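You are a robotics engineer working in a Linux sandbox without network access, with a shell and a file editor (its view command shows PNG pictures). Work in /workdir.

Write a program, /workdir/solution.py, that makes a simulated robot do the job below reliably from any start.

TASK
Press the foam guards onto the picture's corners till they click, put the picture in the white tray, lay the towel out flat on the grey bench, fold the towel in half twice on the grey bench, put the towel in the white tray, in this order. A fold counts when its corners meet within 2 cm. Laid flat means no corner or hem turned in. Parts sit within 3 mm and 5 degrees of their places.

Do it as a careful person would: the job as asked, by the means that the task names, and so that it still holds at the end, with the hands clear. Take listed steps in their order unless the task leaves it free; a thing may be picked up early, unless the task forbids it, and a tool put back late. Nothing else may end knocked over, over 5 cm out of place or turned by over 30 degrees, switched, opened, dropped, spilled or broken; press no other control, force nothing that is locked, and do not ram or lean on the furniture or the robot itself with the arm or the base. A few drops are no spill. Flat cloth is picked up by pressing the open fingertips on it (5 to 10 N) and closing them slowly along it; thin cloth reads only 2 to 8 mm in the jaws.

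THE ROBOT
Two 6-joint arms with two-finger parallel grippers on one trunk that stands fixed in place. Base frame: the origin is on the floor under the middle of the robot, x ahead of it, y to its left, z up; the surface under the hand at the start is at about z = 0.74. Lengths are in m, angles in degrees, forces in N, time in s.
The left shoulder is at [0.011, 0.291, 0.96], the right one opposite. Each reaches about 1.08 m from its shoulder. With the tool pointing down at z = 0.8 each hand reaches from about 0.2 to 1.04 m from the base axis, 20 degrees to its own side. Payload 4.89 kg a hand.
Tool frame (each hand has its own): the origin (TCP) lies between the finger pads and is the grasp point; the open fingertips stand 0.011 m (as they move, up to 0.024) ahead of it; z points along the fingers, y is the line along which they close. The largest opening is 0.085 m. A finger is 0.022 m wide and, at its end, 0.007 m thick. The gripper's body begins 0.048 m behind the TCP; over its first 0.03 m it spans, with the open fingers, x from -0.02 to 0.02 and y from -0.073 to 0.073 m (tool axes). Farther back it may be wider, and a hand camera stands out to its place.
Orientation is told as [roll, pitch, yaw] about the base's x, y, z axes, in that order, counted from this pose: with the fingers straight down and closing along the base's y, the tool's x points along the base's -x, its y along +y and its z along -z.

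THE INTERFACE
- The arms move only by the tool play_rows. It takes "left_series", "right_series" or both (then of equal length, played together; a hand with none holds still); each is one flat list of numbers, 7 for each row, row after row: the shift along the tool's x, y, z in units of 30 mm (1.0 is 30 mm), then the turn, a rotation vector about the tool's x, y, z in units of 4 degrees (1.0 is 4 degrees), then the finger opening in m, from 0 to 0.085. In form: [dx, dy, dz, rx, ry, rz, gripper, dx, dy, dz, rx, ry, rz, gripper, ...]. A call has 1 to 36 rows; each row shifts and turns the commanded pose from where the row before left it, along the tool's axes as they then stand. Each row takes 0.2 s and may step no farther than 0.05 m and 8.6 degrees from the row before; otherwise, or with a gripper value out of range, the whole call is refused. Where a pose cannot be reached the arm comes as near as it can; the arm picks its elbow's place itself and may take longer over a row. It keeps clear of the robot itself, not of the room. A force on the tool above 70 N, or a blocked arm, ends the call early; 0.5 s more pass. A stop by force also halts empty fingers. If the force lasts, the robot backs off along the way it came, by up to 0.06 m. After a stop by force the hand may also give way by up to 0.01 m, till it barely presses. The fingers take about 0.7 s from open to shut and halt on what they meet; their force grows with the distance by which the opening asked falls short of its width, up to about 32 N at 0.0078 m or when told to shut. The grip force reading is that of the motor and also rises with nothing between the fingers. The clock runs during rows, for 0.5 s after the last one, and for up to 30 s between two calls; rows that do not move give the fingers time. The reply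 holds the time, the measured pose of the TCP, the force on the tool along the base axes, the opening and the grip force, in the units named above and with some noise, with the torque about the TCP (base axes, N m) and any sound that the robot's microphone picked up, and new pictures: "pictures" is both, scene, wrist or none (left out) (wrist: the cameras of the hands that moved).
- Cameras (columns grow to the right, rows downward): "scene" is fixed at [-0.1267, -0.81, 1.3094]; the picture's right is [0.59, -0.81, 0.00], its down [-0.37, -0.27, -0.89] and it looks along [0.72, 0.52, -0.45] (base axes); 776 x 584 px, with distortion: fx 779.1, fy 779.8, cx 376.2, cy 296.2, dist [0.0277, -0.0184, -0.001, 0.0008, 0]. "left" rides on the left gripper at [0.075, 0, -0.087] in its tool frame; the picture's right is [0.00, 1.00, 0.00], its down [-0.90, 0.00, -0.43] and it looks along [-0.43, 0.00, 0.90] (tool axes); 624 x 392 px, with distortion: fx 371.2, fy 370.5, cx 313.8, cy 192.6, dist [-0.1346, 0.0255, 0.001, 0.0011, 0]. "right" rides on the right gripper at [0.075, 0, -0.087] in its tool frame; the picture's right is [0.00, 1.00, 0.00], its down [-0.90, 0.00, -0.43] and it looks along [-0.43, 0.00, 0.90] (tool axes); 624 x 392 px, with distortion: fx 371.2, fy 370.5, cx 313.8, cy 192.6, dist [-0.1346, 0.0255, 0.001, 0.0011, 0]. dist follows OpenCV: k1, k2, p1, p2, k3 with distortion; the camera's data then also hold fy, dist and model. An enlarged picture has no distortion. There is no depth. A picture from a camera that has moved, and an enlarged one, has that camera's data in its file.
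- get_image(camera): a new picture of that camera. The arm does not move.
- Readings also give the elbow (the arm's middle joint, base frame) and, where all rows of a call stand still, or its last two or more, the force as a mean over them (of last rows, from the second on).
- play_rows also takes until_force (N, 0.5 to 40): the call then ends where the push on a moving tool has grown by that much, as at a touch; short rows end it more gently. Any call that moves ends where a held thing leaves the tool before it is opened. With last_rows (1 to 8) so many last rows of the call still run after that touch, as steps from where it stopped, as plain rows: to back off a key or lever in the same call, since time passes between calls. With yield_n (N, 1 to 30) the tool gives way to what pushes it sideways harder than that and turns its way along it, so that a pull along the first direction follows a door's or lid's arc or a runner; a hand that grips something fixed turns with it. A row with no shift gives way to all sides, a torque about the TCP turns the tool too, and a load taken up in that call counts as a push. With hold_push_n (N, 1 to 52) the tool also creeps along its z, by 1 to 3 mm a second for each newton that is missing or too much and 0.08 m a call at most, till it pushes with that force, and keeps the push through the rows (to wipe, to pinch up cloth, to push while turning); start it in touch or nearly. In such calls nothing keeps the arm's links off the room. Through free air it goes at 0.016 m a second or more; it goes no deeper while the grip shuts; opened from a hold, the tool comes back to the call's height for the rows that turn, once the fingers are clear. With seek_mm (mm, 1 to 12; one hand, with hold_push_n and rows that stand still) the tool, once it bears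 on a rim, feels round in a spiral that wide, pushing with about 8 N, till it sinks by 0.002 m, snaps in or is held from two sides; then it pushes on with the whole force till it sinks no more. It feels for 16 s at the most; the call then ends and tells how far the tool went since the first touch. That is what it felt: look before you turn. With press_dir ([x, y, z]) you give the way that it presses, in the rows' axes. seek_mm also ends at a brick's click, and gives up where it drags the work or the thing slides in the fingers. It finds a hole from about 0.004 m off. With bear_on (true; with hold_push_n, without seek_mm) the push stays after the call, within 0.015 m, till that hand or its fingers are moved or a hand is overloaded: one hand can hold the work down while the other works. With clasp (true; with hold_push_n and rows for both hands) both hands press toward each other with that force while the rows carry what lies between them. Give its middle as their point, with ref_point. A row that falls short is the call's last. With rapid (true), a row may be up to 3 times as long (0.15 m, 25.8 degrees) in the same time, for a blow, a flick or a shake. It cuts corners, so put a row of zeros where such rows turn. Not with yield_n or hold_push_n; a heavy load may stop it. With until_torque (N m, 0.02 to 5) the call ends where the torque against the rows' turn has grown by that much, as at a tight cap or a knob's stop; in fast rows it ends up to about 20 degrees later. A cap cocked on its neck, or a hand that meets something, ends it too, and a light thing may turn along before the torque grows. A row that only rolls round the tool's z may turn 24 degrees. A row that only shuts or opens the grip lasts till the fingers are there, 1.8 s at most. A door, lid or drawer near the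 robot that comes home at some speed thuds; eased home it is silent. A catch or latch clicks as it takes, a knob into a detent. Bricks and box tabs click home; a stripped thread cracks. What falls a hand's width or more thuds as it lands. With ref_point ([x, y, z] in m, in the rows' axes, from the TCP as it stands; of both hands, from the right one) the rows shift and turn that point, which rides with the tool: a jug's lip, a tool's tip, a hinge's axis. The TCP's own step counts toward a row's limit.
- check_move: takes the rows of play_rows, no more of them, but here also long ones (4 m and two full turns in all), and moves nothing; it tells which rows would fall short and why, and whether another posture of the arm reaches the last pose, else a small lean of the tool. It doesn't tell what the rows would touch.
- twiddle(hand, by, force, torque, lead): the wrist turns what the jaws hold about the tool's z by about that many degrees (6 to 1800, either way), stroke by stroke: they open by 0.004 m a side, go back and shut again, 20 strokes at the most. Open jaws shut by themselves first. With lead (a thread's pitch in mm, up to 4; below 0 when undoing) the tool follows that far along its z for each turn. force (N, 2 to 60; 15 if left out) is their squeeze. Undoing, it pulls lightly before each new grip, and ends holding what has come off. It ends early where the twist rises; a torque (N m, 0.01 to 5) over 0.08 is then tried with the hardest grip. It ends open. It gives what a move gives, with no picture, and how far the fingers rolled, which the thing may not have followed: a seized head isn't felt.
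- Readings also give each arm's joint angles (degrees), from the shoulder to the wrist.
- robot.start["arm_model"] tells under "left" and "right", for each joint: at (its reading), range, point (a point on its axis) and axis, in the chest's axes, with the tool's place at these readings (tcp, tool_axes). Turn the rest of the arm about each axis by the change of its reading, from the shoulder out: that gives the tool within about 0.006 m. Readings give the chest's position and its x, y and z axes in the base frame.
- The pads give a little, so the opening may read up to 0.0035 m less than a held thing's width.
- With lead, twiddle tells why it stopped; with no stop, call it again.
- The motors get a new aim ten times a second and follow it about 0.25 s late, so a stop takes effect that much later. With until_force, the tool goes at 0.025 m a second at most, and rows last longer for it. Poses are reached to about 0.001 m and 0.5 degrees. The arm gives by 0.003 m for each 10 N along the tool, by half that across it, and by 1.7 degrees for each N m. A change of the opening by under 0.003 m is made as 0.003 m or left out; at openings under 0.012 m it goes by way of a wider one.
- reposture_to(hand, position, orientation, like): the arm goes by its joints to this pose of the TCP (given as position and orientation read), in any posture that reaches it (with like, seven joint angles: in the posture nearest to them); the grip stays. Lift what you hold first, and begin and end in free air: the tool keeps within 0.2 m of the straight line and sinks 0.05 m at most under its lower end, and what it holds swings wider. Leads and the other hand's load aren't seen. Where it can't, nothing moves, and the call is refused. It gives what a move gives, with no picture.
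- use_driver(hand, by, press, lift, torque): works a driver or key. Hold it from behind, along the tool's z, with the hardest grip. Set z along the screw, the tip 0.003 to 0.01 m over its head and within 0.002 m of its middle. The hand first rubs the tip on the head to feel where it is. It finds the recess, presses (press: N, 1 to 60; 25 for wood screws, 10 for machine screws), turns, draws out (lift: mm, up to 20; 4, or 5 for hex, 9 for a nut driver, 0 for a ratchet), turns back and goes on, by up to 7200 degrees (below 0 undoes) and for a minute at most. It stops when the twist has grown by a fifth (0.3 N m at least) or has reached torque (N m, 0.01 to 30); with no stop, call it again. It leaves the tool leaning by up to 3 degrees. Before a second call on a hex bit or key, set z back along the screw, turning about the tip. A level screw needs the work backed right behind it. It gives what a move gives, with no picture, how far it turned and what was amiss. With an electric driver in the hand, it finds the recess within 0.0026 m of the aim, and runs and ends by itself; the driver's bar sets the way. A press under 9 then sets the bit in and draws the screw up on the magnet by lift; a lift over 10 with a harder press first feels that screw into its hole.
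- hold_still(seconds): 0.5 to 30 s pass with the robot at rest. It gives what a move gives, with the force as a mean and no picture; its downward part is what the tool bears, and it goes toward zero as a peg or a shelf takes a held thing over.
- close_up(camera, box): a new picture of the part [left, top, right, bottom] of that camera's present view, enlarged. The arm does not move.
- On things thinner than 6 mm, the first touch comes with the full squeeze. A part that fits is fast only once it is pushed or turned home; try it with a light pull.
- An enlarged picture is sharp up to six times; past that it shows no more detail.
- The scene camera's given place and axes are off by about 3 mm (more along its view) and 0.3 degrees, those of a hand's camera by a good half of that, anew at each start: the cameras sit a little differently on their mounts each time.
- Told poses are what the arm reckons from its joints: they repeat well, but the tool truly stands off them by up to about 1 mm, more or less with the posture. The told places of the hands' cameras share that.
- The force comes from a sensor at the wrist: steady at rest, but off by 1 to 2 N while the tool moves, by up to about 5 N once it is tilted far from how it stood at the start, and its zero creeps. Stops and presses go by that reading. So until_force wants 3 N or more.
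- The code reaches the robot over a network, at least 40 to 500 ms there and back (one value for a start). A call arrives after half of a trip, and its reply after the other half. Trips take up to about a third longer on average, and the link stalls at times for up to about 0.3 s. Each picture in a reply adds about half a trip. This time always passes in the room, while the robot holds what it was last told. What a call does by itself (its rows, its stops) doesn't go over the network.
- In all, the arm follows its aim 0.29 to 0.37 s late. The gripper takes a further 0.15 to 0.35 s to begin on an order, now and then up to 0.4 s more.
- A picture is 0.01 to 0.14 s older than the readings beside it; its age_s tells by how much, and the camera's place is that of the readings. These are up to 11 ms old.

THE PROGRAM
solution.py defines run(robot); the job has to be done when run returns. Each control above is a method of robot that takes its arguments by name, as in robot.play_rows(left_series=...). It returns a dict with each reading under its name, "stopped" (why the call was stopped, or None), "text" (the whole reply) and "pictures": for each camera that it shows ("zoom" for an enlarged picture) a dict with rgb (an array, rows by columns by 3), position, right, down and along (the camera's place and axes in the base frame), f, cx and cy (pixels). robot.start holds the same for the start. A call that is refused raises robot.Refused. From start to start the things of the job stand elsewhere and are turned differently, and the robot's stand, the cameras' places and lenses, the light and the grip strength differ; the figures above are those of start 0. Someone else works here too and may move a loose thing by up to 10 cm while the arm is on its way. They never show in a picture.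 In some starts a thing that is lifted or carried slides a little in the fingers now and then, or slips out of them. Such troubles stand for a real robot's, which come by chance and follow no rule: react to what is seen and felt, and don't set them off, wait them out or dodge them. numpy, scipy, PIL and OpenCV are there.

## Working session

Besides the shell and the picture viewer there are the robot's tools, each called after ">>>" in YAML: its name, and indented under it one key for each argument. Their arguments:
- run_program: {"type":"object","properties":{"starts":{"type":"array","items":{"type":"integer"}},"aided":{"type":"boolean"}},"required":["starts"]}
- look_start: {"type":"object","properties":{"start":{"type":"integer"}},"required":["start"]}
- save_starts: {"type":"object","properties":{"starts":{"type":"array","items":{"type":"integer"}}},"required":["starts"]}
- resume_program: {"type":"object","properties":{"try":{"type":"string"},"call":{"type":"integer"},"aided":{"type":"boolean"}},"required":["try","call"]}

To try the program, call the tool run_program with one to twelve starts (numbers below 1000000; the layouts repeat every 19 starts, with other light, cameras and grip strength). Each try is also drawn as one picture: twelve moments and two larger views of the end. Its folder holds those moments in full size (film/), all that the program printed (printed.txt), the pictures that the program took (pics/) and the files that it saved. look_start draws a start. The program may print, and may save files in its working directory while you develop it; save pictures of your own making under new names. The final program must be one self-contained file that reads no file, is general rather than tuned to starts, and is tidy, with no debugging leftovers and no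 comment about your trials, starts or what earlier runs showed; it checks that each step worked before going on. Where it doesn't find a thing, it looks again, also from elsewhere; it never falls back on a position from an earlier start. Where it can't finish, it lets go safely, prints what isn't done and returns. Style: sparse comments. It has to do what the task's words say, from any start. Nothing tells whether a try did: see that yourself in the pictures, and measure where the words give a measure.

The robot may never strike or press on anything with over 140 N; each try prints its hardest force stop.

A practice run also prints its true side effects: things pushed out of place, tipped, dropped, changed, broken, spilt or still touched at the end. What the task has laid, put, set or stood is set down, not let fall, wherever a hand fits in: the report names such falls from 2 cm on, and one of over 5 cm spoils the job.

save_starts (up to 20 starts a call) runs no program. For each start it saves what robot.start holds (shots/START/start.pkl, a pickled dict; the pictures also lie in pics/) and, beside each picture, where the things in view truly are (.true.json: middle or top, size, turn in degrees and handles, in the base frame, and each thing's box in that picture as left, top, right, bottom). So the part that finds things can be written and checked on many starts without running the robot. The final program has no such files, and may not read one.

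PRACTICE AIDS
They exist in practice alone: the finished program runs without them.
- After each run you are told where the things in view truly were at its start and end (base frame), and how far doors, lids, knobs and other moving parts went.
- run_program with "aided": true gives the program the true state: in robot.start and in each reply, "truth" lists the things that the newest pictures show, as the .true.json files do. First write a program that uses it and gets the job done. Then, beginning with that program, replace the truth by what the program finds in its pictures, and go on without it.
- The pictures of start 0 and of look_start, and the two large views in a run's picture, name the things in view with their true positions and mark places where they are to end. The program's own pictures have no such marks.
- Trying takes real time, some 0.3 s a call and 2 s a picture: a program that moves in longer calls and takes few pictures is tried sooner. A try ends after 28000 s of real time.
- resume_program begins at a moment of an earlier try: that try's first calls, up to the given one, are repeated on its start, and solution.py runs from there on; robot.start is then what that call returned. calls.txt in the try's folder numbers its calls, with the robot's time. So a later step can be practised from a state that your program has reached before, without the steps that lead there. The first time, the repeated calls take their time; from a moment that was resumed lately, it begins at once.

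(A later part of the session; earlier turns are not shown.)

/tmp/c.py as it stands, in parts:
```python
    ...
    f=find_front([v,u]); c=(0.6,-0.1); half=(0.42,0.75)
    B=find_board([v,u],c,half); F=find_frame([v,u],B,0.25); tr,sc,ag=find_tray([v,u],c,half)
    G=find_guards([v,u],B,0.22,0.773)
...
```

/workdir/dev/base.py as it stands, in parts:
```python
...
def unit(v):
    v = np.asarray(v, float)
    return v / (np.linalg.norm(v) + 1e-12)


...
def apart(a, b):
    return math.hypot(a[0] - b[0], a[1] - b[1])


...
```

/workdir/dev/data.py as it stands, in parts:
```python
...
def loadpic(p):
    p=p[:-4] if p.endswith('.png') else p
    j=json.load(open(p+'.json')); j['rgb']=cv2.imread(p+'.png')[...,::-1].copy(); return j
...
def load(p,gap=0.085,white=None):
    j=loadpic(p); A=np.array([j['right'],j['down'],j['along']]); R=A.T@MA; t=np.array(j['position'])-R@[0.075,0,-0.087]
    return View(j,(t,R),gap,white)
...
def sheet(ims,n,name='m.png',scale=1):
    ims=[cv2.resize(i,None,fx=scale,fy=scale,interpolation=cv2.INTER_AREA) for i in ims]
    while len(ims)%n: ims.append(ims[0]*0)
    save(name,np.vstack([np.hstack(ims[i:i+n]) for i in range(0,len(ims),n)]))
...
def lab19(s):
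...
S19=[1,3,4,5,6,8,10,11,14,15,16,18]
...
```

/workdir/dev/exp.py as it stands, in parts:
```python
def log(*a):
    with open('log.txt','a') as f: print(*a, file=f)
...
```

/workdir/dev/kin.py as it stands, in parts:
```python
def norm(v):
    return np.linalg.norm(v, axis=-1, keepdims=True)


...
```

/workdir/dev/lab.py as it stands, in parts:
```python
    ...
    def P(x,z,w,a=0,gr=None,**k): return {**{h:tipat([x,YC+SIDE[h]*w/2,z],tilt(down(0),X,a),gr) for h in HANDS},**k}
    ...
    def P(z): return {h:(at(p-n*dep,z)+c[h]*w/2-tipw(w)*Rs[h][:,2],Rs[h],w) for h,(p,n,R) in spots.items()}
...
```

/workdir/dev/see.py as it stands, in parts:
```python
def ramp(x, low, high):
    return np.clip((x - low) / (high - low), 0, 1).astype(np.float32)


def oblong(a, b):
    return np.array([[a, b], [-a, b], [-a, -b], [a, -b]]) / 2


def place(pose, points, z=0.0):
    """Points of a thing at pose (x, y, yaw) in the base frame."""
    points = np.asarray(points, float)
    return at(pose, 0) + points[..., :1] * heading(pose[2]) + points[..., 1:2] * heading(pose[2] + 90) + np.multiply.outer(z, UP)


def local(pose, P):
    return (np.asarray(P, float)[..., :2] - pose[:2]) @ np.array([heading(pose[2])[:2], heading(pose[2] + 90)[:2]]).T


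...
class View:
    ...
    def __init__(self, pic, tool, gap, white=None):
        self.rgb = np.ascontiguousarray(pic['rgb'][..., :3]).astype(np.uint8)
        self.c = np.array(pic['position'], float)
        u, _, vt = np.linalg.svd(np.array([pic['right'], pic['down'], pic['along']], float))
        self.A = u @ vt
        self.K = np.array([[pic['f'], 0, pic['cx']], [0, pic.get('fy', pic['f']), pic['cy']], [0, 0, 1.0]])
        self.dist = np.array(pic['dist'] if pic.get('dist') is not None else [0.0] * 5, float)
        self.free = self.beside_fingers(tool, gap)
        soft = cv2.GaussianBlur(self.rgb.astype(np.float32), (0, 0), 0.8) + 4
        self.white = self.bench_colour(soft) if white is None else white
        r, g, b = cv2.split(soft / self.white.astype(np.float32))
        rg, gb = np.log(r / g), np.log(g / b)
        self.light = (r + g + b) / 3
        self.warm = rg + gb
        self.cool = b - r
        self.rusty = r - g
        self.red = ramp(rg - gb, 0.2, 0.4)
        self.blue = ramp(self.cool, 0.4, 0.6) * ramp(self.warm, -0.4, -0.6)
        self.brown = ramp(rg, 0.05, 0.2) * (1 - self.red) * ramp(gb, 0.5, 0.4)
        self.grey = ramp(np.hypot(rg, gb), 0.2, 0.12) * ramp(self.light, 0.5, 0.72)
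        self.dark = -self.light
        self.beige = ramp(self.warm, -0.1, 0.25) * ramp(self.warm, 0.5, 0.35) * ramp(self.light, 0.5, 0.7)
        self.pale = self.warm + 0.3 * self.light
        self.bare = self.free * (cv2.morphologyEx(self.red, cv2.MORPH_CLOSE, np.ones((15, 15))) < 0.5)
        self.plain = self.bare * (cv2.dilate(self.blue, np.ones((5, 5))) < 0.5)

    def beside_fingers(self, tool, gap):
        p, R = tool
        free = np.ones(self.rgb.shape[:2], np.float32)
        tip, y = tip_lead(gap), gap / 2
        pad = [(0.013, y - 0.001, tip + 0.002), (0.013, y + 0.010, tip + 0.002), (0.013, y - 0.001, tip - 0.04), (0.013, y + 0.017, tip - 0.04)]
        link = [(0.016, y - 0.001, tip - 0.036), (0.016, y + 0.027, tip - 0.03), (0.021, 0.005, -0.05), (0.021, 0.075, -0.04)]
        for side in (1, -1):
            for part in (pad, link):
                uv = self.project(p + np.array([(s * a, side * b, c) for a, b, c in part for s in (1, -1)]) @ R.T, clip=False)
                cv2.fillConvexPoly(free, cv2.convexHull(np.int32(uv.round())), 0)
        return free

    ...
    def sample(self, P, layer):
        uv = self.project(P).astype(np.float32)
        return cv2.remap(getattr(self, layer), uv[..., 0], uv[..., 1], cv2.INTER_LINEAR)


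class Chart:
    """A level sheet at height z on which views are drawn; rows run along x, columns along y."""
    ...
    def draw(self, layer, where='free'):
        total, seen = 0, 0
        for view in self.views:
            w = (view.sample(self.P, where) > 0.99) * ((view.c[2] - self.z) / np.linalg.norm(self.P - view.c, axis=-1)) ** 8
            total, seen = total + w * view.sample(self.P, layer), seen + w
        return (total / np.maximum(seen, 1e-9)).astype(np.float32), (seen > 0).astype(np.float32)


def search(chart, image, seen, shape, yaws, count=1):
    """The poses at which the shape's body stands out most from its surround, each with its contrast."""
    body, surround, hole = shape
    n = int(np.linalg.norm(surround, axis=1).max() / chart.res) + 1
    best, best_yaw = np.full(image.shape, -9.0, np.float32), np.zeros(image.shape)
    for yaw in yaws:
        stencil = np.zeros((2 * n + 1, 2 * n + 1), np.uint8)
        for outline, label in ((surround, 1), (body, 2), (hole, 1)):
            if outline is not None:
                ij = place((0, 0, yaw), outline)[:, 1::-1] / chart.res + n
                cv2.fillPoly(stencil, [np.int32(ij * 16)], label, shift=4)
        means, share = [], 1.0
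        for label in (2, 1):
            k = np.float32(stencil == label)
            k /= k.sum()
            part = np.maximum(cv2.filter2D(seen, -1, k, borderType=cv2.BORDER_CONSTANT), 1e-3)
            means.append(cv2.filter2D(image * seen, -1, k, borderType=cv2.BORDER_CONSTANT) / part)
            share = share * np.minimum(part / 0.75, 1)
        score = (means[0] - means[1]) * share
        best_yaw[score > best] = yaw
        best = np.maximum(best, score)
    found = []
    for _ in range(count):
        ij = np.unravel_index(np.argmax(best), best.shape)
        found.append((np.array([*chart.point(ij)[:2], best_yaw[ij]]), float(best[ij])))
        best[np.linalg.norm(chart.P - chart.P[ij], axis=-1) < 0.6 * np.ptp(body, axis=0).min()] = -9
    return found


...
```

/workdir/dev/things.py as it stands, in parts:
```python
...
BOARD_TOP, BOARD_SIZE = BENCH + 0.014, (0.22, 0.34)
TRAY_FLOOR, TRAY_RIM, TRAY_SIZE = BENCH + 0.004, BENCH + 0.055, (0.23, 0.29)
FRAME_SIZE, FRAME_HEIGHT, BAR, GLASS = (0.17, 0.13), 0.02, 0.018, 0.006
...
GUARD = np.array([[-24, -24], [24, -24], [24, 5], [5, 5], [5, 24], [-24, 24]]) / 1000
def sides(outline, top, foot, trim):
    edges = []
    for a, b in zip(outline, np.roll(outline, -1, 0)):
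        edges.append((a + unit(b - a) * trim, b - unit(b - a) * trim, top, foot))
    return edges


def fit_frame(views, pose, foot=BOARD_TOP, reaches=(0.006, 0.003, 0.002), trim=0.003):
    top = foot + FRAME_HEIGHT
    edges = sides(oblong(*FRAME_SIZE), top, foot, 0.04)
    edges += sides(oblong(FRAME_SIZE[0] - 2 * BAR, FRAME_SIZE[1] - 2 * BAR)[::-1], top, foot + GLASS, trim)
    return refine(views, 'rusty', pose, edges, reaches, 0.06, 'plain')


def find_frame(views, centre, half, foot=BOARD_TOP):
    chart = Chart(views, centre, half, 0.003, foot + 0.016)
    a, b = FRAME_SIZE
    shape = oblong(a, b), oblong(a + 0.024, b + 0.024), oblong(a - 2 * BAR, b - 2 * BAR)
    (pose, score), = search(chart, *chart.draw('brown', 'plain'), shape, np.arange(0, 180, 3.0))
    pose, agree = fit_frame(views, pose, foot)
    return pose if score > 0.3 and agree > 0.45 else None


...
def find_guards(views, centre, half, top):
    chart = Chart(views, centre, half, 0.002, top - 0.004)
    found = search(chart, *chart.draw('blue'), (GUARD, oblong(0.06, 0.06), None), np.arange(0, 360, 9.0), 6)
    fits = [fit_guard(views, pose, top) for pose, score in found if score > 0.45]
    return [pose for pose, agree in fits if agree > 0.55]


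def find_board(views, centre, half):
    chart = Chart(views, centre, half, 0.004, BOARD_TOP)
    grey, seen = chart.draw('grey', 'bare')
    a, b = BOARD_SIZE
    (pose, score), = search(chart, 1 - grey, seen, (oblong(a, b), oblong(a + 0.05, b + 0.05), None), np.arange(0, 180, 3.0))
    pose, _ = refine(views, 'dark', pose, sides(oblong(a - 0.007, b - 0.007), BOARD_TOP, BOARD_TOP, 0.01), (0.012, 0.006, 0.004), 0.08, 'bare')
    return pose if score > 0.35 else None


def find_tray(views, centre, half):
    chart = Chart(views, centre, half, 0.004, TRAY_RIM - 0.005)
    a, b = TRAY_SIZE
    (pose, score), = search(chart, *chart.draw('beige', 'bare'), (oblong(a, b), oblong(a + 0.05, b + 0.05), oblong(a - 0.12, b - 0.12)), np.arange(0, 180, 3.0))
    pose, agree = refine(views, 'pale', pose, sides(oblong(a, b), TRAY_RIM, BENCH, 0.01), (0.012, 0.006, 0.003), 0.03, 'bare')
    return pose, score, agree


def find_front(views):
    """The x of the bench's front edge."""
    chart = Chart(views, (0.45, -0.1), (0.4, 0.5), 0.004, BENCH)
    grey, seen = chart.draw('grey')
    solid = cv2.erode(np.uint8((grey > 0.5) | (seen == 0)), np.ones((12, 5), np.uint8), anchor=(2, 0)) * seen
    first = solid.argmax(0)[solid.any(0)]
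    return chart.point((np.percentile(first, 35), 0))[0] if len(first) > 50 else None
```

View /workdir/pics/m.png

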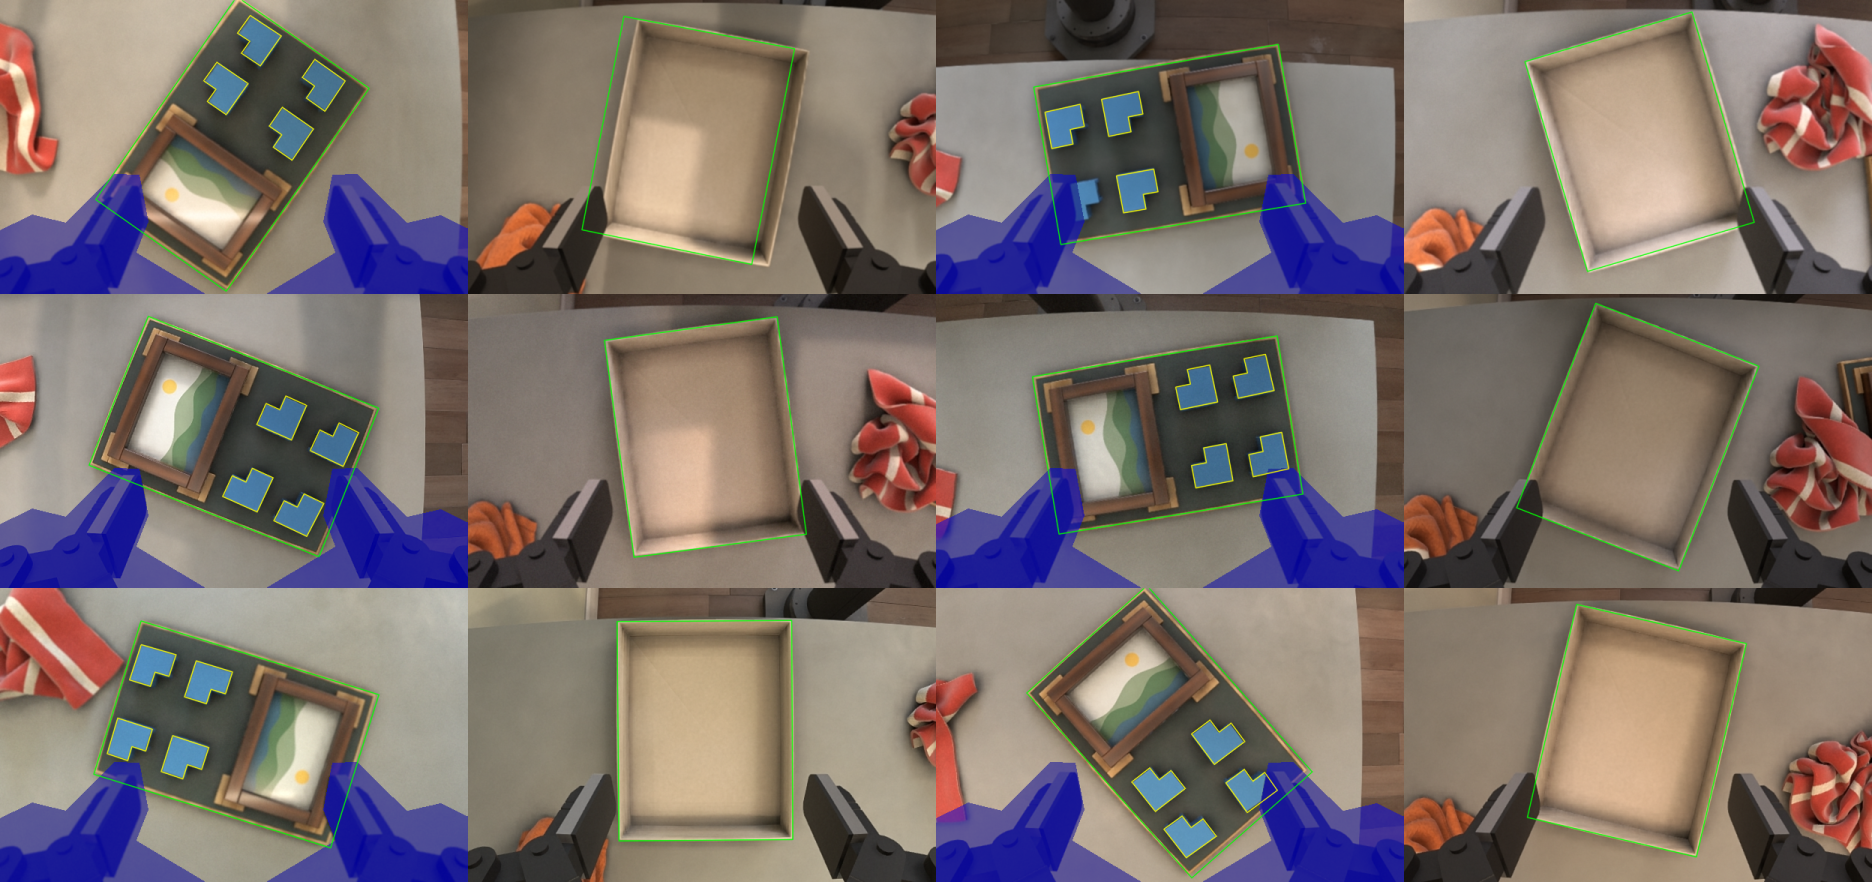

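```bash
cd /workdir; cat > /tmp/d.py <<'E'
exec(open('/workdir/dev/data.py').read())
ims=[]
G=lambda x:np.repeat(np.uint8(np.clip(x,0,1)*255)[...,None],3,2)
for s in (1,6,10,11):
    D=lab19(s); v,u=load(D['survey'][0]),load(D['survey'][1])
    v2,u2=load(D['close'][0],white=v.white),load(D['close'][1],white=u.white)
    ridge=cv2.morphologyEx(np.log(u2.light),cv2.MORPH_TOPHAT,np.ones((9,9)))
    ims+=[v2.rgb,G(v2.brown),G(v2.rusty*2+0.3),G(u2.warm*2+0.3),G(ridge*5)]
sheet(ims,5,scale=0.6)
E
python3 /tmp/d.py
```

```text
(no output)
```

View /workdir/pics/m.png

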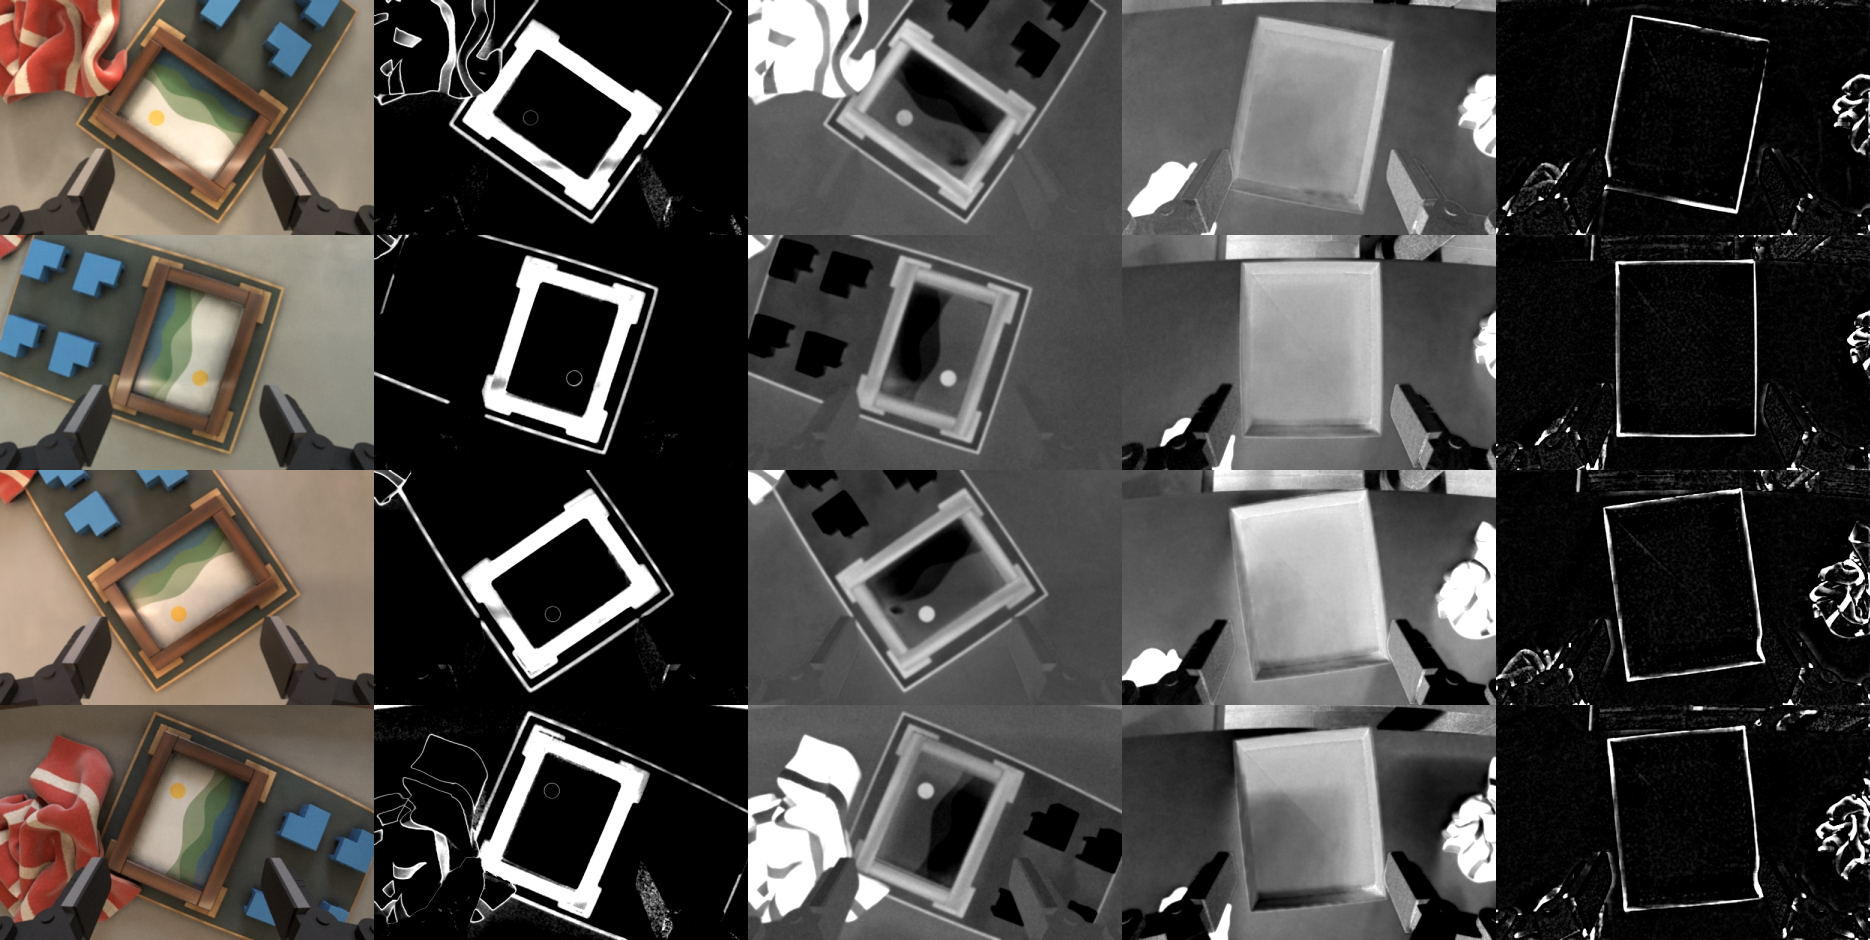

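```bash
cd /workdir; python3 - <<'E'
s=open('/workdir/dev/see.py').read()
s=s.replace("""        self.beige = ramp(self.warm, -0.1, 0.25) * ramp(self.warm, 0.5, 0.35) * ramp(self.light, 0.5, 0.7)
        self.pale = self.warm + 0.3 * self.light
""","""        self.slate = np.maximum(ramp(self.light, 0.75, 0.6) * ramp(rg, 0.06, 0.0), self.blue)
        self.line = ramp(cv2.morphologyEx(np.log(self.light), cv2.MORPH_TOPHAT, np.ones((7, 7))), 0.02, 0.14)
""").replace("self.rusty = r - g","self.rusty = ramp(rg, -0.08, 0.3)").replace("(0.021, 0.005, -0.05), (0.021, 0.075, -0.04)","(0.02, 0.012 + y / 3, -0.035), (0.02, 0.045 + y * 0.7, -0.035)")
open('/workdir/dev/see.py','w').write(s)
s=open('/workdir/dev/things.py').read()
s=s.replace("reaches, 0.06, 'plain')","reaches, 0.15, 'plain')").replace("reaches=(0.006, 0.003, 0.002), trim","reaches=(0.006, 0.004, 0.003), trim")
s=s.replace("""    grey, seen = chart.draw('grey', 'bare')
    a, b = BOARD_SIZE
    (pose, score), = search(chart, 1 - grey, seen, (oblong(a, b), oblong(a + 0.05, b + 0.05), None), np.arange(0, 180, 3.0))
""","""    slate, seen = chart.draw('slate', 'bare')
    a, b = BOARD_SIZE
    shape = oblong(a - 0.006, b - 0.006), oblong(a + 0.04, b + 0.04), oblong(a - 0.04, b - 0.04)
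    (pose, score), = search(chart, slate, seen * (chart.P[..., 0] > front), (*shape[:2], None), np.arange(0, 180, 3.0))
""").replace("def find_board(views, centre, half):","def find_board(views, centre, half, front=0):").replace("return pose if score > 0.35 else None","return pose if score > 0.25 else None")
a=s.index("def find_tray"); b=s.index("def find_front")
s=s[:a]+'''def find_tray(views, centre, half):
    """The tray is known by the thin bright line of its rim."""
    a, b = TRAY_SIZE
    shape = oblong(a + 0.004, b + 0.004), oblong(a + 0.03, b + 0.03), oblong(a - 0.012, b - 0.012)
    chart = Chart(views, centre, half, 0.003, TRAY_RIM)
    (pose, score), = search(chart, *chart.draw('line', 'bare'), shape, np.arange(0, 180, 2.0))
    return pose, score, 0


'''+s[b:]
open('/workdir/dev/things.py','w').write(s)
E
sed -i 's/B=find_board(\[v,u\],c,half)/B=find_board([v,u],c,half,f)/' /tmp/c.py; python3 /tmp/c.py | cut -c1-190
```

```text
1 front -10 B (2.9 -0.0 0.1) F (0.6 -0.1 -0.0) T (1.0 0.0 1.0) 0.58 0.00 4 10.5s | F (1.0 0.4 -0.6) T (0.0 -1.0 1.0) 0.40 0.00 | B (1.8 -3.0 -0.0) F (1.1 0.7 -0.2) (0.3 -1.8 0.0) (1.3 -2.0 0
3 front -10 B (-17.8 0.1 8.8) F (-4.3 -4.0 -0.0) T (3.0 2.0 -1.0) 0.50 0.00 2 10.2s | F (-0.3 -1.5 -0.9) T (2.0 4.0 -1.0) 0.35 0.00 | B (-1.4 -3.5 -0.1) F (-2.6 -2.9 -0.1) (-2.7 -2.1 -0.4) (
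4 front -8 B (-2.3 -1.6 -0.1) F (-1.1 -0.6 -0.0) T (3.0 1.0 0.0) 0.40 0.00 4 9.8s | F (-0.7 1.4 0.5) T (2.0 0.0 0.0) 0.29 0.00 | B (34.2 86.5 -0.4) F (-0.4 0.8 -0.3) (-1.5 0.1 0.2) (-1.6 -0.
5 front -8 B (-0.4 -4.0 0.2) F (-0.5 -3.2 0.5) T (0.0 -3.0 1.0) 0.52 0.00 4 5.5s | F (0.9 -2.6 0.1) T (2.0 -4.0 1.0) 0.39 0.00 | B (0.3 -2.6 -0.4) F (0.4 -2.7 -0.3) (0.4 -2.8 0.1) (-0.3 -2.4
6 front -10 B (-3.4 0.1 0.4) F (-2.7 -2.4 0.5) T (-3.0 2.0 0.0) 0.47 0.00 4 8.7s | F (0.1 -2.4 0.1) T (-1.0 4.0 0.0) 0.35 0.00 | B (1.9 -0.2 0.0) F (0.8 -3.2 -0.1) (1.6 -1.5 -0.3) (0.7 -1.4 
8 front -6 B (0.6 -4.6 0.3) F None T (1.0 -6.0 1.0) 0.50 0.00 4 10.1s | F (2.5 -3.3 1.5) T (0.0 -7.0 -1.0) 0.37 0.00 | B (2.4 1.9 0.1) F (1.5 -0.5 -0.1) (0.1 -2.0 0.5) (-1.4 -1.6 0.2) (-0.4 
10 front -8 B (-47.6 -93.7 -89.9) F (-3.0 -2.6 0.3) T (2.0 -4.0 0.0) 0.52 0.00 3 6.1s | F (0.0 -3.5 0.1) T (4.0 -2.0 0.0) 0.39 0.00 | B (0.1 -1.3 -0.0) F (0.3 -3.6 -0.0) (0.5 -2.8 -0.1) (-0.
11 front -6 B (0.3 -0.0 0.3) F (2.8 -0.4 -0.2) T (0.0 3.0 -1.0) 0.41 0.00 4 10.1s | F (2.2 -0.4 -0.4) T (2.0 -1.0 3.0) 0.25 0.00 | B (39.4 84.9 -0.6) F (4.5 -0.9 -0.4) (1.8 -0.5 0.1) (2.4 -0
14 front -12 B (-82.3 -74.7 89.9) F (-4.8 -1.2 -0.3) T (-2.0 -1.0 0.0) 0.51 0.00 4 10.1s | F (-0.6 -2.5 -1.1) T (-3.0 -2.0 0.0) 0.37 0.00 | B (-2.0 0.4 0.7) F (-1.9 -1.4 0.1) (-0.4 -0.9 -0.5
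15 front -10 B (-0.4 -34.4 0.3) F (-2.8 1.1 -0.0) T (-2.0 4.0 0.0) 0.48 0.00 2 8.9s | F (-0.5 1.6 0.2) T (-3.0 3.0 0.0) 0.39 0.00 | B (3.8 -80.8 0.6) F (-2.0 1.4 -0.1) (-1.1 2.0 -0.1) (-1.1 
16 front -12 B (-6.3 -95.2 0.8) F (-1.7 0.5 0.7) T (-1.0 2.0 0.0) 0.50 0.00 4 6.3s | F (-3.1 0.2 0.4) T (-2.0 4.0 0.0) 0.39 0.00 | B (-0.5 2.4 -0.1) F (-3.3 0.0 0.1) (-2.0 1.9 1.2) (-2.1 1.9
18 front -8 B (2.6 -0.0 -0.5) F (3.5 -1.7 -1.2) T (1.0 -4.0 -1.0) 0.49 0.00 4 6.1s | F (4.4 0.8 -1.0) T (3.0 -2.0 1.0) 0.38 0.00 | B (4.0 1.4 -0.3) F (3.9 1.9 -0.6) (3.8 1.8 -0.5) (3.1 2.2 -
```

```bash
cd /workdir; python3 - <<'E'
s=open('/workdir/dev/see.py').read()
s=s.replace("def search(chart, image, seen, shape, yaws, count=1):","def search(chart, image, seen, shape, yaws, count=1):").replace("""    body, surround, hole = shape
    n = int(np.linalg.norm(surround, axis=1).max() / chart.res) + 1""","""    n = int(np.linalg.norm(shape[0][0], axis=1).max() / chart.res) + 1""").replace("""        for outline, label in ((surround, 1), (body, 2), (hole, 1)):
            if outline is not None:
                ij = place((0, 0, yaw), outline)[:, 1::-1] / chart.res + n
                cv2.fillPoly(stencil, [np.int32(ij * 16)], label, shift=4)
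""","""        for outline, label in shape:
            ij = place((0, 0, yaw), outline)[:, 1::-1] / chart.res + n
            cv2.fillPoly(stencil, [np.int32(ij * 16)], label, shift=4)
""").replace("for label in (2, 1):","for label in (BODY, AROUND):").replace("0.6 * np.ptp(body, axis=0).min()","0.6 * np.ptp(shape[1][0], axis=0).min()").replace('''each with its contrast."""''','''each with its contrast.
    A shape is a list of outlines, the outermost first, each labelled BODY, AROUND or EITHER."""''').replace("def ramp(","EITHER, AROUND, BODY = range(3)\n\n\ndef ramp(",1)
open('/workdir/dev/see.py','w').write(s)
s=open('/workdir/dev/things.py').read()
s=s.replace("def fit_frame",'''def rings(size, *bands):
    return [(oblong(size[0] + 2 * out, size[1] + 2 * out), label) for out, label in bands]


def fit_frame''')
s=s.replace("""    a, b = FRAME_SIZE
    shape = oblong(a, b), oblong(a + 0.024, b + 0.024), oblong(a - 2 * BAR, b - 2 * BAR)
""","""    shape = rings(FRAME_SIZE, (0.012, AROUND), (0, BODY), (-BAR, AROUND))
""").replace("(GUARD, oblong(0.06, 0.06), None)","[(oblong(0.06, 0.06), AROUND), (GUARD, BODY)]")
s=s.replace("shape = oblong(a - 0.006, b - 0.006), oblong(a + 0.04, b + 0.04), oblong(a - 0.04, b - 0.04)","shape = rings(BOARD_SIZE, (0.016, AROUND), (-0.004, BODY), (-0.02, EITHER))").replace("(*shape[:2], None)","shape")
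s=s.replace("""    a, b = TRAY_SIZE
    shape = oblong(a + 0.004, b + 0.004), oblong(a + 0.03, b + 0.03), oblong(a - 0.012, b - 0.012)
""","""    shape = rings(TRAY_SIZE, (0.015, AROUND), (0.001, BODY), (-0.005, AROUND), (-0.02, EITHER))
""")
open('/workdir/dev/things.py','w').write(s)
E
python3 /tmp/c.py | sed -E 's/ 0.00//g' | cut -c1-165; cat > /tmp/d.py <<'E'
exec(open('/workdir/dev/data.py').read())
ims=[]
for s in (8,14):
    D=lab19(s); v=load(D['survey'][0]); v2=load(D['close'][0],white=v.white); F=find_frame([v2],D['close'][2]['picture']['centre'],0.15)
    a,b=np.meshgrid(np.arange(-.11,.11,.00025),np.arange(-.085,.085,.00025)); P=place(F,np.stack([a,b],-1),0.774)
    for lay in('rgb','rusty'):
        im=v2.sample(P,lay); im=im if im.ndim==3 else np.repeat(np.uint8(im*255)[...,None],3,2)
        for o,z,c in((oblong(.17,.13),.774,(0,255,0)),(oblong(.134,.094),.774,(0,255,0)),(oblong(.134,.094),.760,(0,255,255))):
            Q=place(F,o,z); Q=v2.c+(Q-v2.c)*(v2.c[2]-.774)/(v2.c[2]-z); q=local(F,Q); cv2.polylines(im,[np.int32((q+[.11,.085])/.00025)],True,c,1)
        ims.append(im)
sheet(ims,2)
E
python3 /tmp/d.py
```

```text
1 front -10 B (2.9 -0.0 0.1) F (0.6 -0.1 -0.0) T (1.0 0.0 1.0) 0.51 4 10.0s | F (1.0 0.4 -0.6) T (0.0 -1.0 1.0) 0.39 | B (1.8 -3.0 -0.0) F (1.1 0.7 -0.2) (0.3 -1.8 0
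3 front -10 B (-6.8 23.7 1.2) F (-4.2 -4.5 -0.4) T (0.0 2.0 -1.0) 0.50 2 5.4s | F (-0.3 -1.5 -0.9) T (2.0 4.0 -1.0) 0.37 | B (-1.4 -3.5 -0.1) F (-2.6 -2.9 -0.1) (-2.
4 front -8 B (-2.3 -1.6 -0.1) F (-1.1 -0.6 -0.0) T (0.0 1.0 -2.0) 0.37 4 4.2s | F (-0.7 1.4 0.5) T (-1.0 0.0 -2.0) 0.23 | B (-0.3 1.4 0.0) F (-0.4 0.8 -0.3) (-1.5 0.
5 front -8 B (-0.4 -4.0 0.2) F (-0.5 -3.2 0.5) T (0.0 -3.0 1.0) 0.45 4 5.4s | F (0.9 -2.6 0.1) T (2.0 -4.0 1.0) 0.37 | B (0.3 -2.6 -0.4) F (0.4 -2.7 -0.3) (0.4 -2.8 
6 front -10 B (-3.5 0.1 0.4) F (-2.7 -2.4 0.5) T (24.0 -31.0 -90.0) 0.42 4 5.3s | F (0.1 -2.4 0.1) T (26.0 -29.0 -90.0) 0.30 | B (2.1 -0.3 -0.1) F (0.8 -3.2 -0.1) (1
8 front -6 B (0.6 -4.6 0.3) F None T (1.0 -6.0 -1.0) 0.50 4 4.4s | F (2.5 -3.3 1.5) T (0.0 -7.0 -1.0) 0.39 | B (2.4 1.9 0.1) F (1.5 -0.5 -0.1) (0.1 -2.0 0.5) (-1.4 -
10 front -8 B (-0.7 -3.6 0.2) F (-3.0 -2.6 0.3) T (2.0 -4.0 0.0) 0.48 3 4.2s | F (0.0 -3.5 0.1) T (4.0 -2.0 0.0) 0.34 | B (0.1 -1.3 -0.0) F (0.3 -3.6 -0.0) (0.5 -2.8
11 front -6 B (0.3 -0.0 0.3) F (2.8 -0.4 -0.2) T (0.0 0.0 1.0) 0.39 4 4.7s | F (2.2 -0.4 -0.4) T (-22.0 -34.0 -89.0) 0.29 | B (2.8 -0.3 -0.3) F (4.5 -0.9 -0.4) (2.4 
14 front -12 B (-3.4 0.6 0.3) F (-4.8 -1.2 -0.3) T (-2.0 -1.0 0.0) 0.51 4 5.0s | F (-0.6 -2.5 -1.1) T (-3.0 -2.0 0.0) 0.41 | B (-0.2 1.3 0.3) F (-1.9 -1.4 0.1) (-0.4
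15 front -10 B (-2.3 0.2 0.2) F (-2.8 1.2 -0.1) T (-2.0 4.0 0.0) 0.55 2 4.2s | F (-0.5 1.6 0.2) T (-3.0 3.0 0.0) 0.47 | B (-0.1 0.6 -0.0) F (-2.0 1.4 -0.1) (-1.1 2.0
16 front -12 B (-0.8 -1.6 0.6) F (-1.7 0.5 0.7) T (-1.0 2.0 0.0) 0.50 4 4.3s | F (-3.1 0.2 0.4) T (-2.0 4.0 0.0) 0.37 | B (-0.5 2.4 -0.1) F (-3.3 0.0 0.1) (-2.0 1.9 
18 front -8 B (2.6 -0.0 -0.5) F (3.5 -1.7 -1.2) T (1.0 -4.0 -1.0) 0.55 4 4.3s | F (4.4 0.8 -1.0) T (3.0 -5.0 -1.0) 0.42 | B (4.0 1.4 -0.3) F (3.9 1.9 -0.6) (3.8 1.8 
```

View /workdir/pics/m.png

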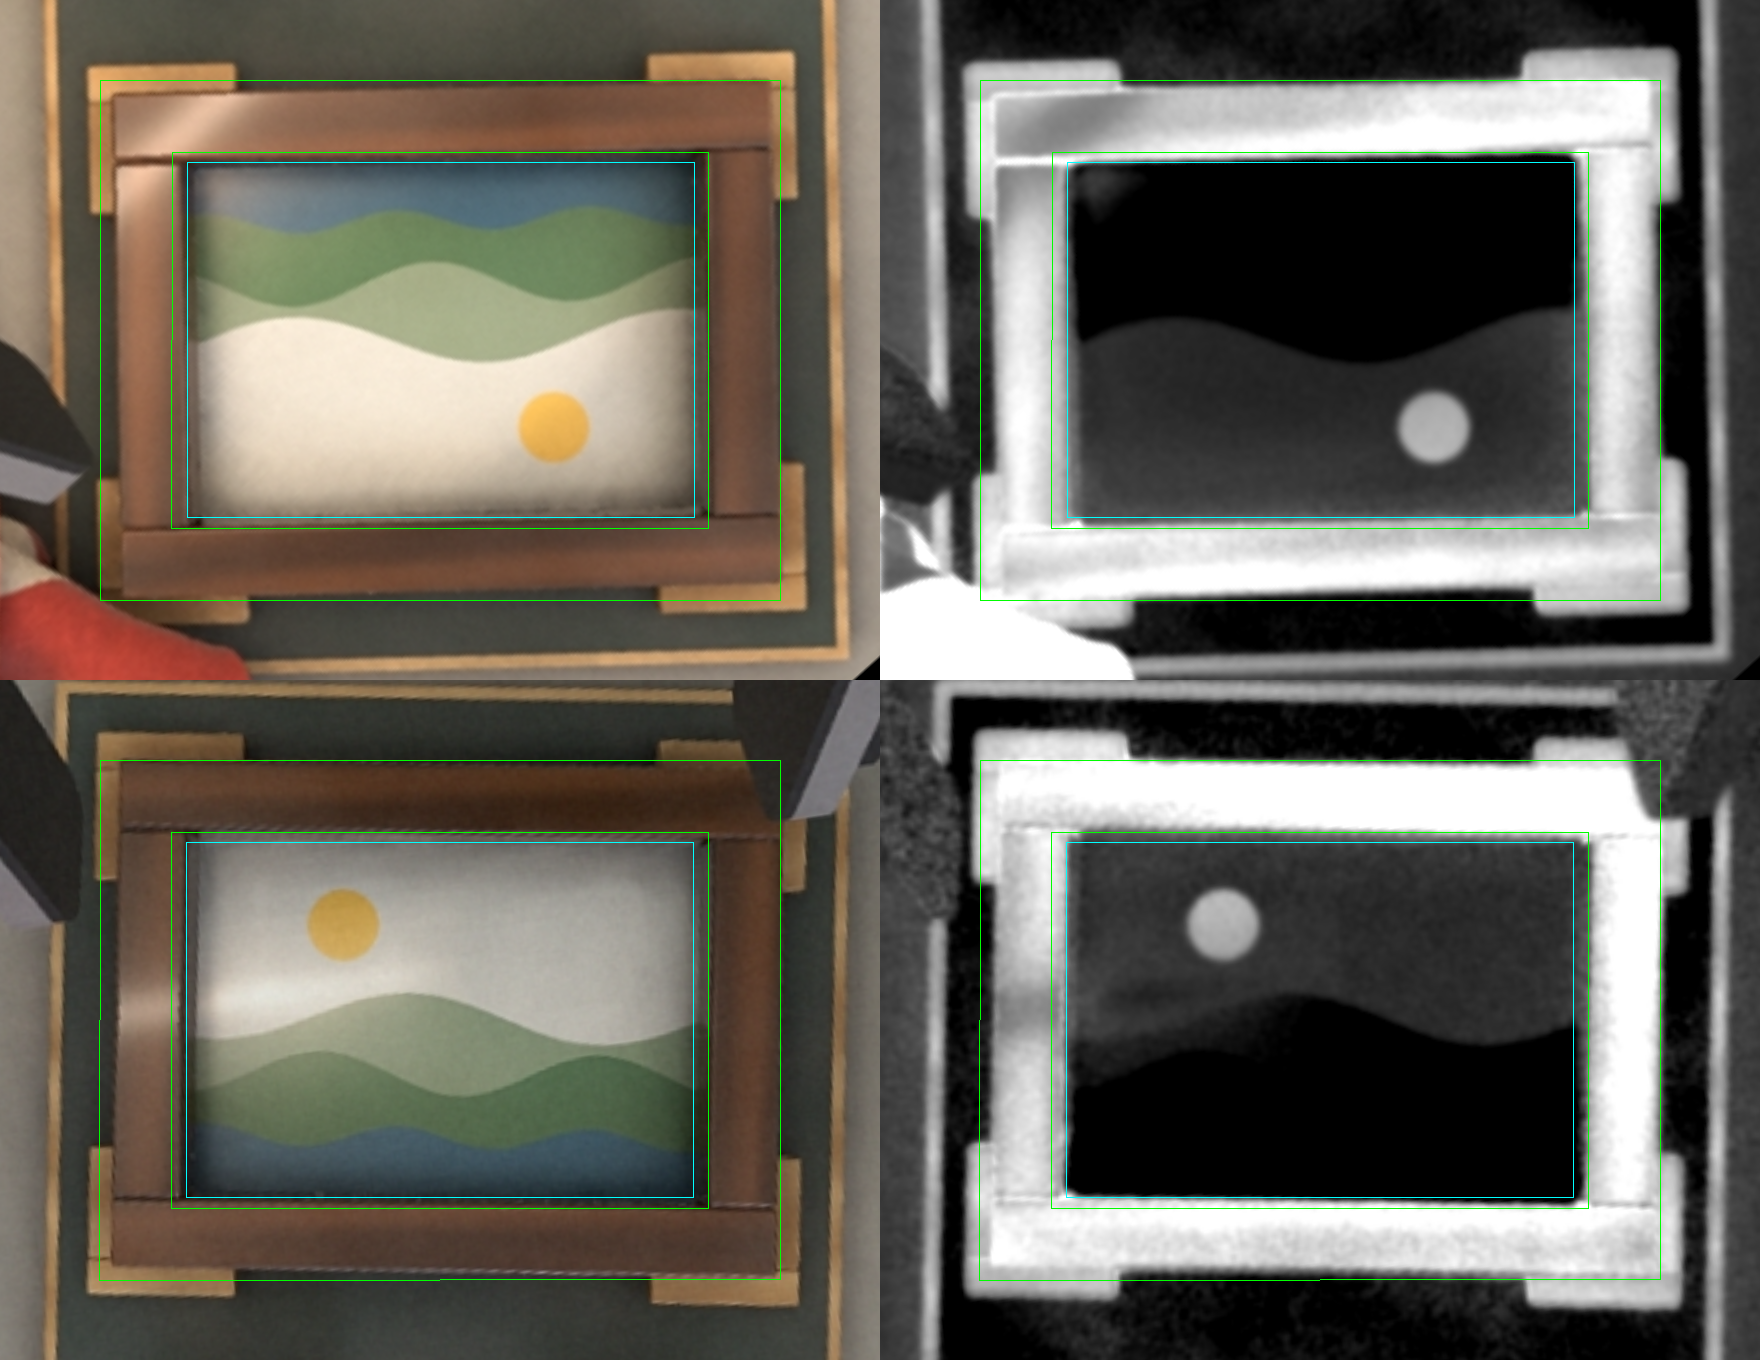

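```bash
cd /workdir; cat > /tmp/d.py <<'E'
exec(open('/workdir/dev/data.py').read())
def scale(v,F):
    best=[]
    c0=v.c.copy()
    for dz in np.arange(-0.012,0.0121,0.001):
        v.c=c0+[0,0,dz]; p,ag=fit_frame([v],F,reaches=(0.005,0.003,0.0015,0.001)); best.append((round(ag,2),round(dz*1000)))
    v.c=c0; b=max(best)[0]; return b,np.mean([d for a,d in best if a>b-0.05]).round(1)
for s in S19[:8]:
    D=lab19(s); v=load(D['survey'][0]); out=[]
    for k in('close','pulled'):
        v2=load(D[k][0],white=v.white); F=find_frame([v2],D[k][2]['picture']['centre'],0.15); out.append((scale(v2,F),loadpic(D[k][0]).get('age_s')))
    print(s,out)
for s in (9,28,47,66,85,104):
    fs=sorted(glob.glob(f'/workdir/runs/009_start{s}/pics/*_left.png')); w=load(fs[0]).white; v=load(fs[-1],white=w); F=find_frame([v],(0.566,0.032),0.15)
    print(s,scale(v,F) if F is not None else None,loadpic(fs[-1]).get('age_s'),v.c[2])
E
python3 /tmp/d.py 2>&1 | sed 's/np.float64//g'
```

```text
1 [(((0.5), (-6.2)), 0.028), (((0.67), (-4.6)), 0.022)]
3 [(((0.45), (-9.2)), 0.025), (((0.6), (-6.8)), 0.028)]
4 [(((0.56), (-1.0)), 0.029), (((0.64), (1.0)), 0.046)]
5 [(((0.47), (-7.8)), 0.023), (((0.58), (-3.0)), 0.036)]
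6 [(((0.5), (-11.0)), 0.091), (((0.66), (-11.0)), 0.088)]
8 [(((0.53), (-6.0)), 0.041), (((0.55), (-0.6)), 0.04)]
10 [(((0.5), (-10.5)), 0.089), (((0.61), (-6.0)), 0.104)]
11 [(((0.51), (-4.6)), 0.026), (((0.59), (-1.9)), 0.052)]
9 ((0.55), (-5.5)) 0.094 1.0309
28 ((0.46), (-4.7)) 0.042 1.0237
47 ((0.6), (-3.0)) 0.119 1.0258
66 ((0.57), (-3.3)) 0.036 1.0271
85 ((0.49), (-3.0)) 0.096 1.0267
104 ((0.47), (-7.6)) 0.034 1.0246
```

```bash
cd /workdir; cat > /tmp/d.py <<'E'
exec(open('/workdir/dev/data.py').read())
def prof(v,F,a,b,z,lay):
    a,b=np.array(a),np.array(b); n=unit([b[1]-a[1],a[0]-b[0]]); o=np.arange(-.008,.0081,.0002)
    P=place(F,a+np.linspace(0,1,40)[:,None,None]*(b-a)+o[None,:,None]*n,z); ok=v.sample(P,'plain').min(1)>.99
    if ok.sum()<8: return np.nan
    p=np.median(v.sample(P,lay)[ok],0); g=-np.gradient(cv2.GaussianBlur(p[None],(0,0),2)[0]); return o[g.argmax()]*1000
def show(v,F,tag):
    E=sides(oblong(.17,.13),0,0,.04)+sides(oblong(.134,.094)[::-1],0,0,.005)
    r=[prof(v,F,a,b,0.774 if i<4 else 0.760,'rusty') for i,(a,b,_,_) in enumerate(E)]
    print(tag,'cam',(local(F,v.c)*1000).round(),round(v.c[2],3),'outer W %.1f L %.1f inner W %.1f L %.1f'%(130+r[0]+r[2],170+r[1]+r[3],94-r[4]-r[6],134-r[5]-r[7]))
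for s in (9,28,47,66,85,104):
    fs=sorted(glob.glob(f'/workdir/runs/009_start{s}/pics/*_left.png')); w=load(fs[0]).white; v=load(fs[-1],white=w); F=find_frame([v],(0.566,0.032),0.15); show(v,F,s)
for s in S19[:8]:
    D=lab19(s); v=load(D['survey'][0])
    for k in('close','pulled'):
        v2=load(D[k][0],white=v.white); F=find_frame([v2],D[k][2]['picture']['centre'],0.15); show(v2,F,f'{s} {k}')
    G=find_guards([v2],F,0.3,0.773); T=[min(D[k][2]['guards'],key=lambda t:apart(t['centre'],g))['centre'] for g in G]
    print('   guard spacing ratio %.3f'%(np.std(np.array(G)[:,:2],0).sum()/np.std(np.array(T)[:,:2],0).sum()))
E
python3 /tmp/d.py 2>&1
```

```text
9 cam [ 7. 32.] 1.031 outer W 129.6 L 171.0 inner W 96.8 L 141.8
28 cam [ 6. 31.] 1.024 outer W 130.8 L 170.4 inner W 97.0 L 141.4
47 cam [ 5. 30.] 1.026 outer W 129.2 L 169.8 inner W 96.4 L 141.2
66 cam [ 4. 31.] 1.027 outer W 131.2 L nan inner W 96.2 L 141.2
85 cam [ 3. 31.] 1.027 outer W 130.2 L 168.6 inner W 96.2 L 140.8
104 cam [ 7. 32.] 1.025 outer W 128.8 L 169.6 inner W 96.8 L 141.0
1 close cam [0. 1.] 1.02 outer W 130.0 L 168.6 inner W 96.6 L 139.4
1 pulled cam [ 2. 81.] 1.121 outer W 132.0 L 169.2 inner W 93.6 L 138.0
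   guard spacing ratio 1.001
3 close cam [1. 3.] 1.02 outer W 129.8 L 167.4 inner W 98.2 L 142.2
3 pulled cam [  2. -75.] 1.12 outer W 131.0 L 167.4 inner W 93.8 L 140.8
   guard spacing ratio 1.001
4 close cam [-3.  1.] 1.02 outer W nan L 168.4 inner W 97.2 L 134.8
4 pulled cam [  0. -79.] 1.121 outer W 130.2 L 168.0 inner W 97.2 L 137.4
   guard spacing ratio 0.999
5 close cam [-1.  2.] 1.02 outer W 130.4 L 168.8 inner W 98.4 L 143.2
5 pulled cam [-1. 81.] 1.122 outer W 131.4 L 169.2 inner W 94.0 L 140.2
   guard spacing ratio 1.001
6 close cam [ 0. -2.] 1.02 outer W 129.2 L 167.2 inner W 97.8 L 140.6
6 pulled cam [ 3. 77.] 1.12 outer W 130.2 L 169.2 inner W 95.6 L 138.0
   guard spacing ratio 0.992
8 close cam [ 3. -0.] 1.02 outer W 127.0 L 166.2 inner W 96.2 L 138.0
8 pulled cam [  7. -78.] 1.12 outer W 128.6 L 168.0 inner W 95.8 L 136.4
   guard spacing ratio 0.990
10 close cam [ 3. -2.] 1.021 outer W 129.4 L 169.2 inner W 98.0 L 140.2
10 pulled cam [ 4. 78.] 1.12 outer W 131.4 L 170.4 inner W 96.6 L 138.6
   guard spacing ratio 0.999
11 close cam [3. 0.] 1.021 outer W 130.0 L 168.4 inner W 98.4 L 142.4
11 pulled cam [  5. -80.] 1.12 outer W 130.6 L 168.2 inner W 97.6 L 140.8
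   guard spacing ratio 1.003
```

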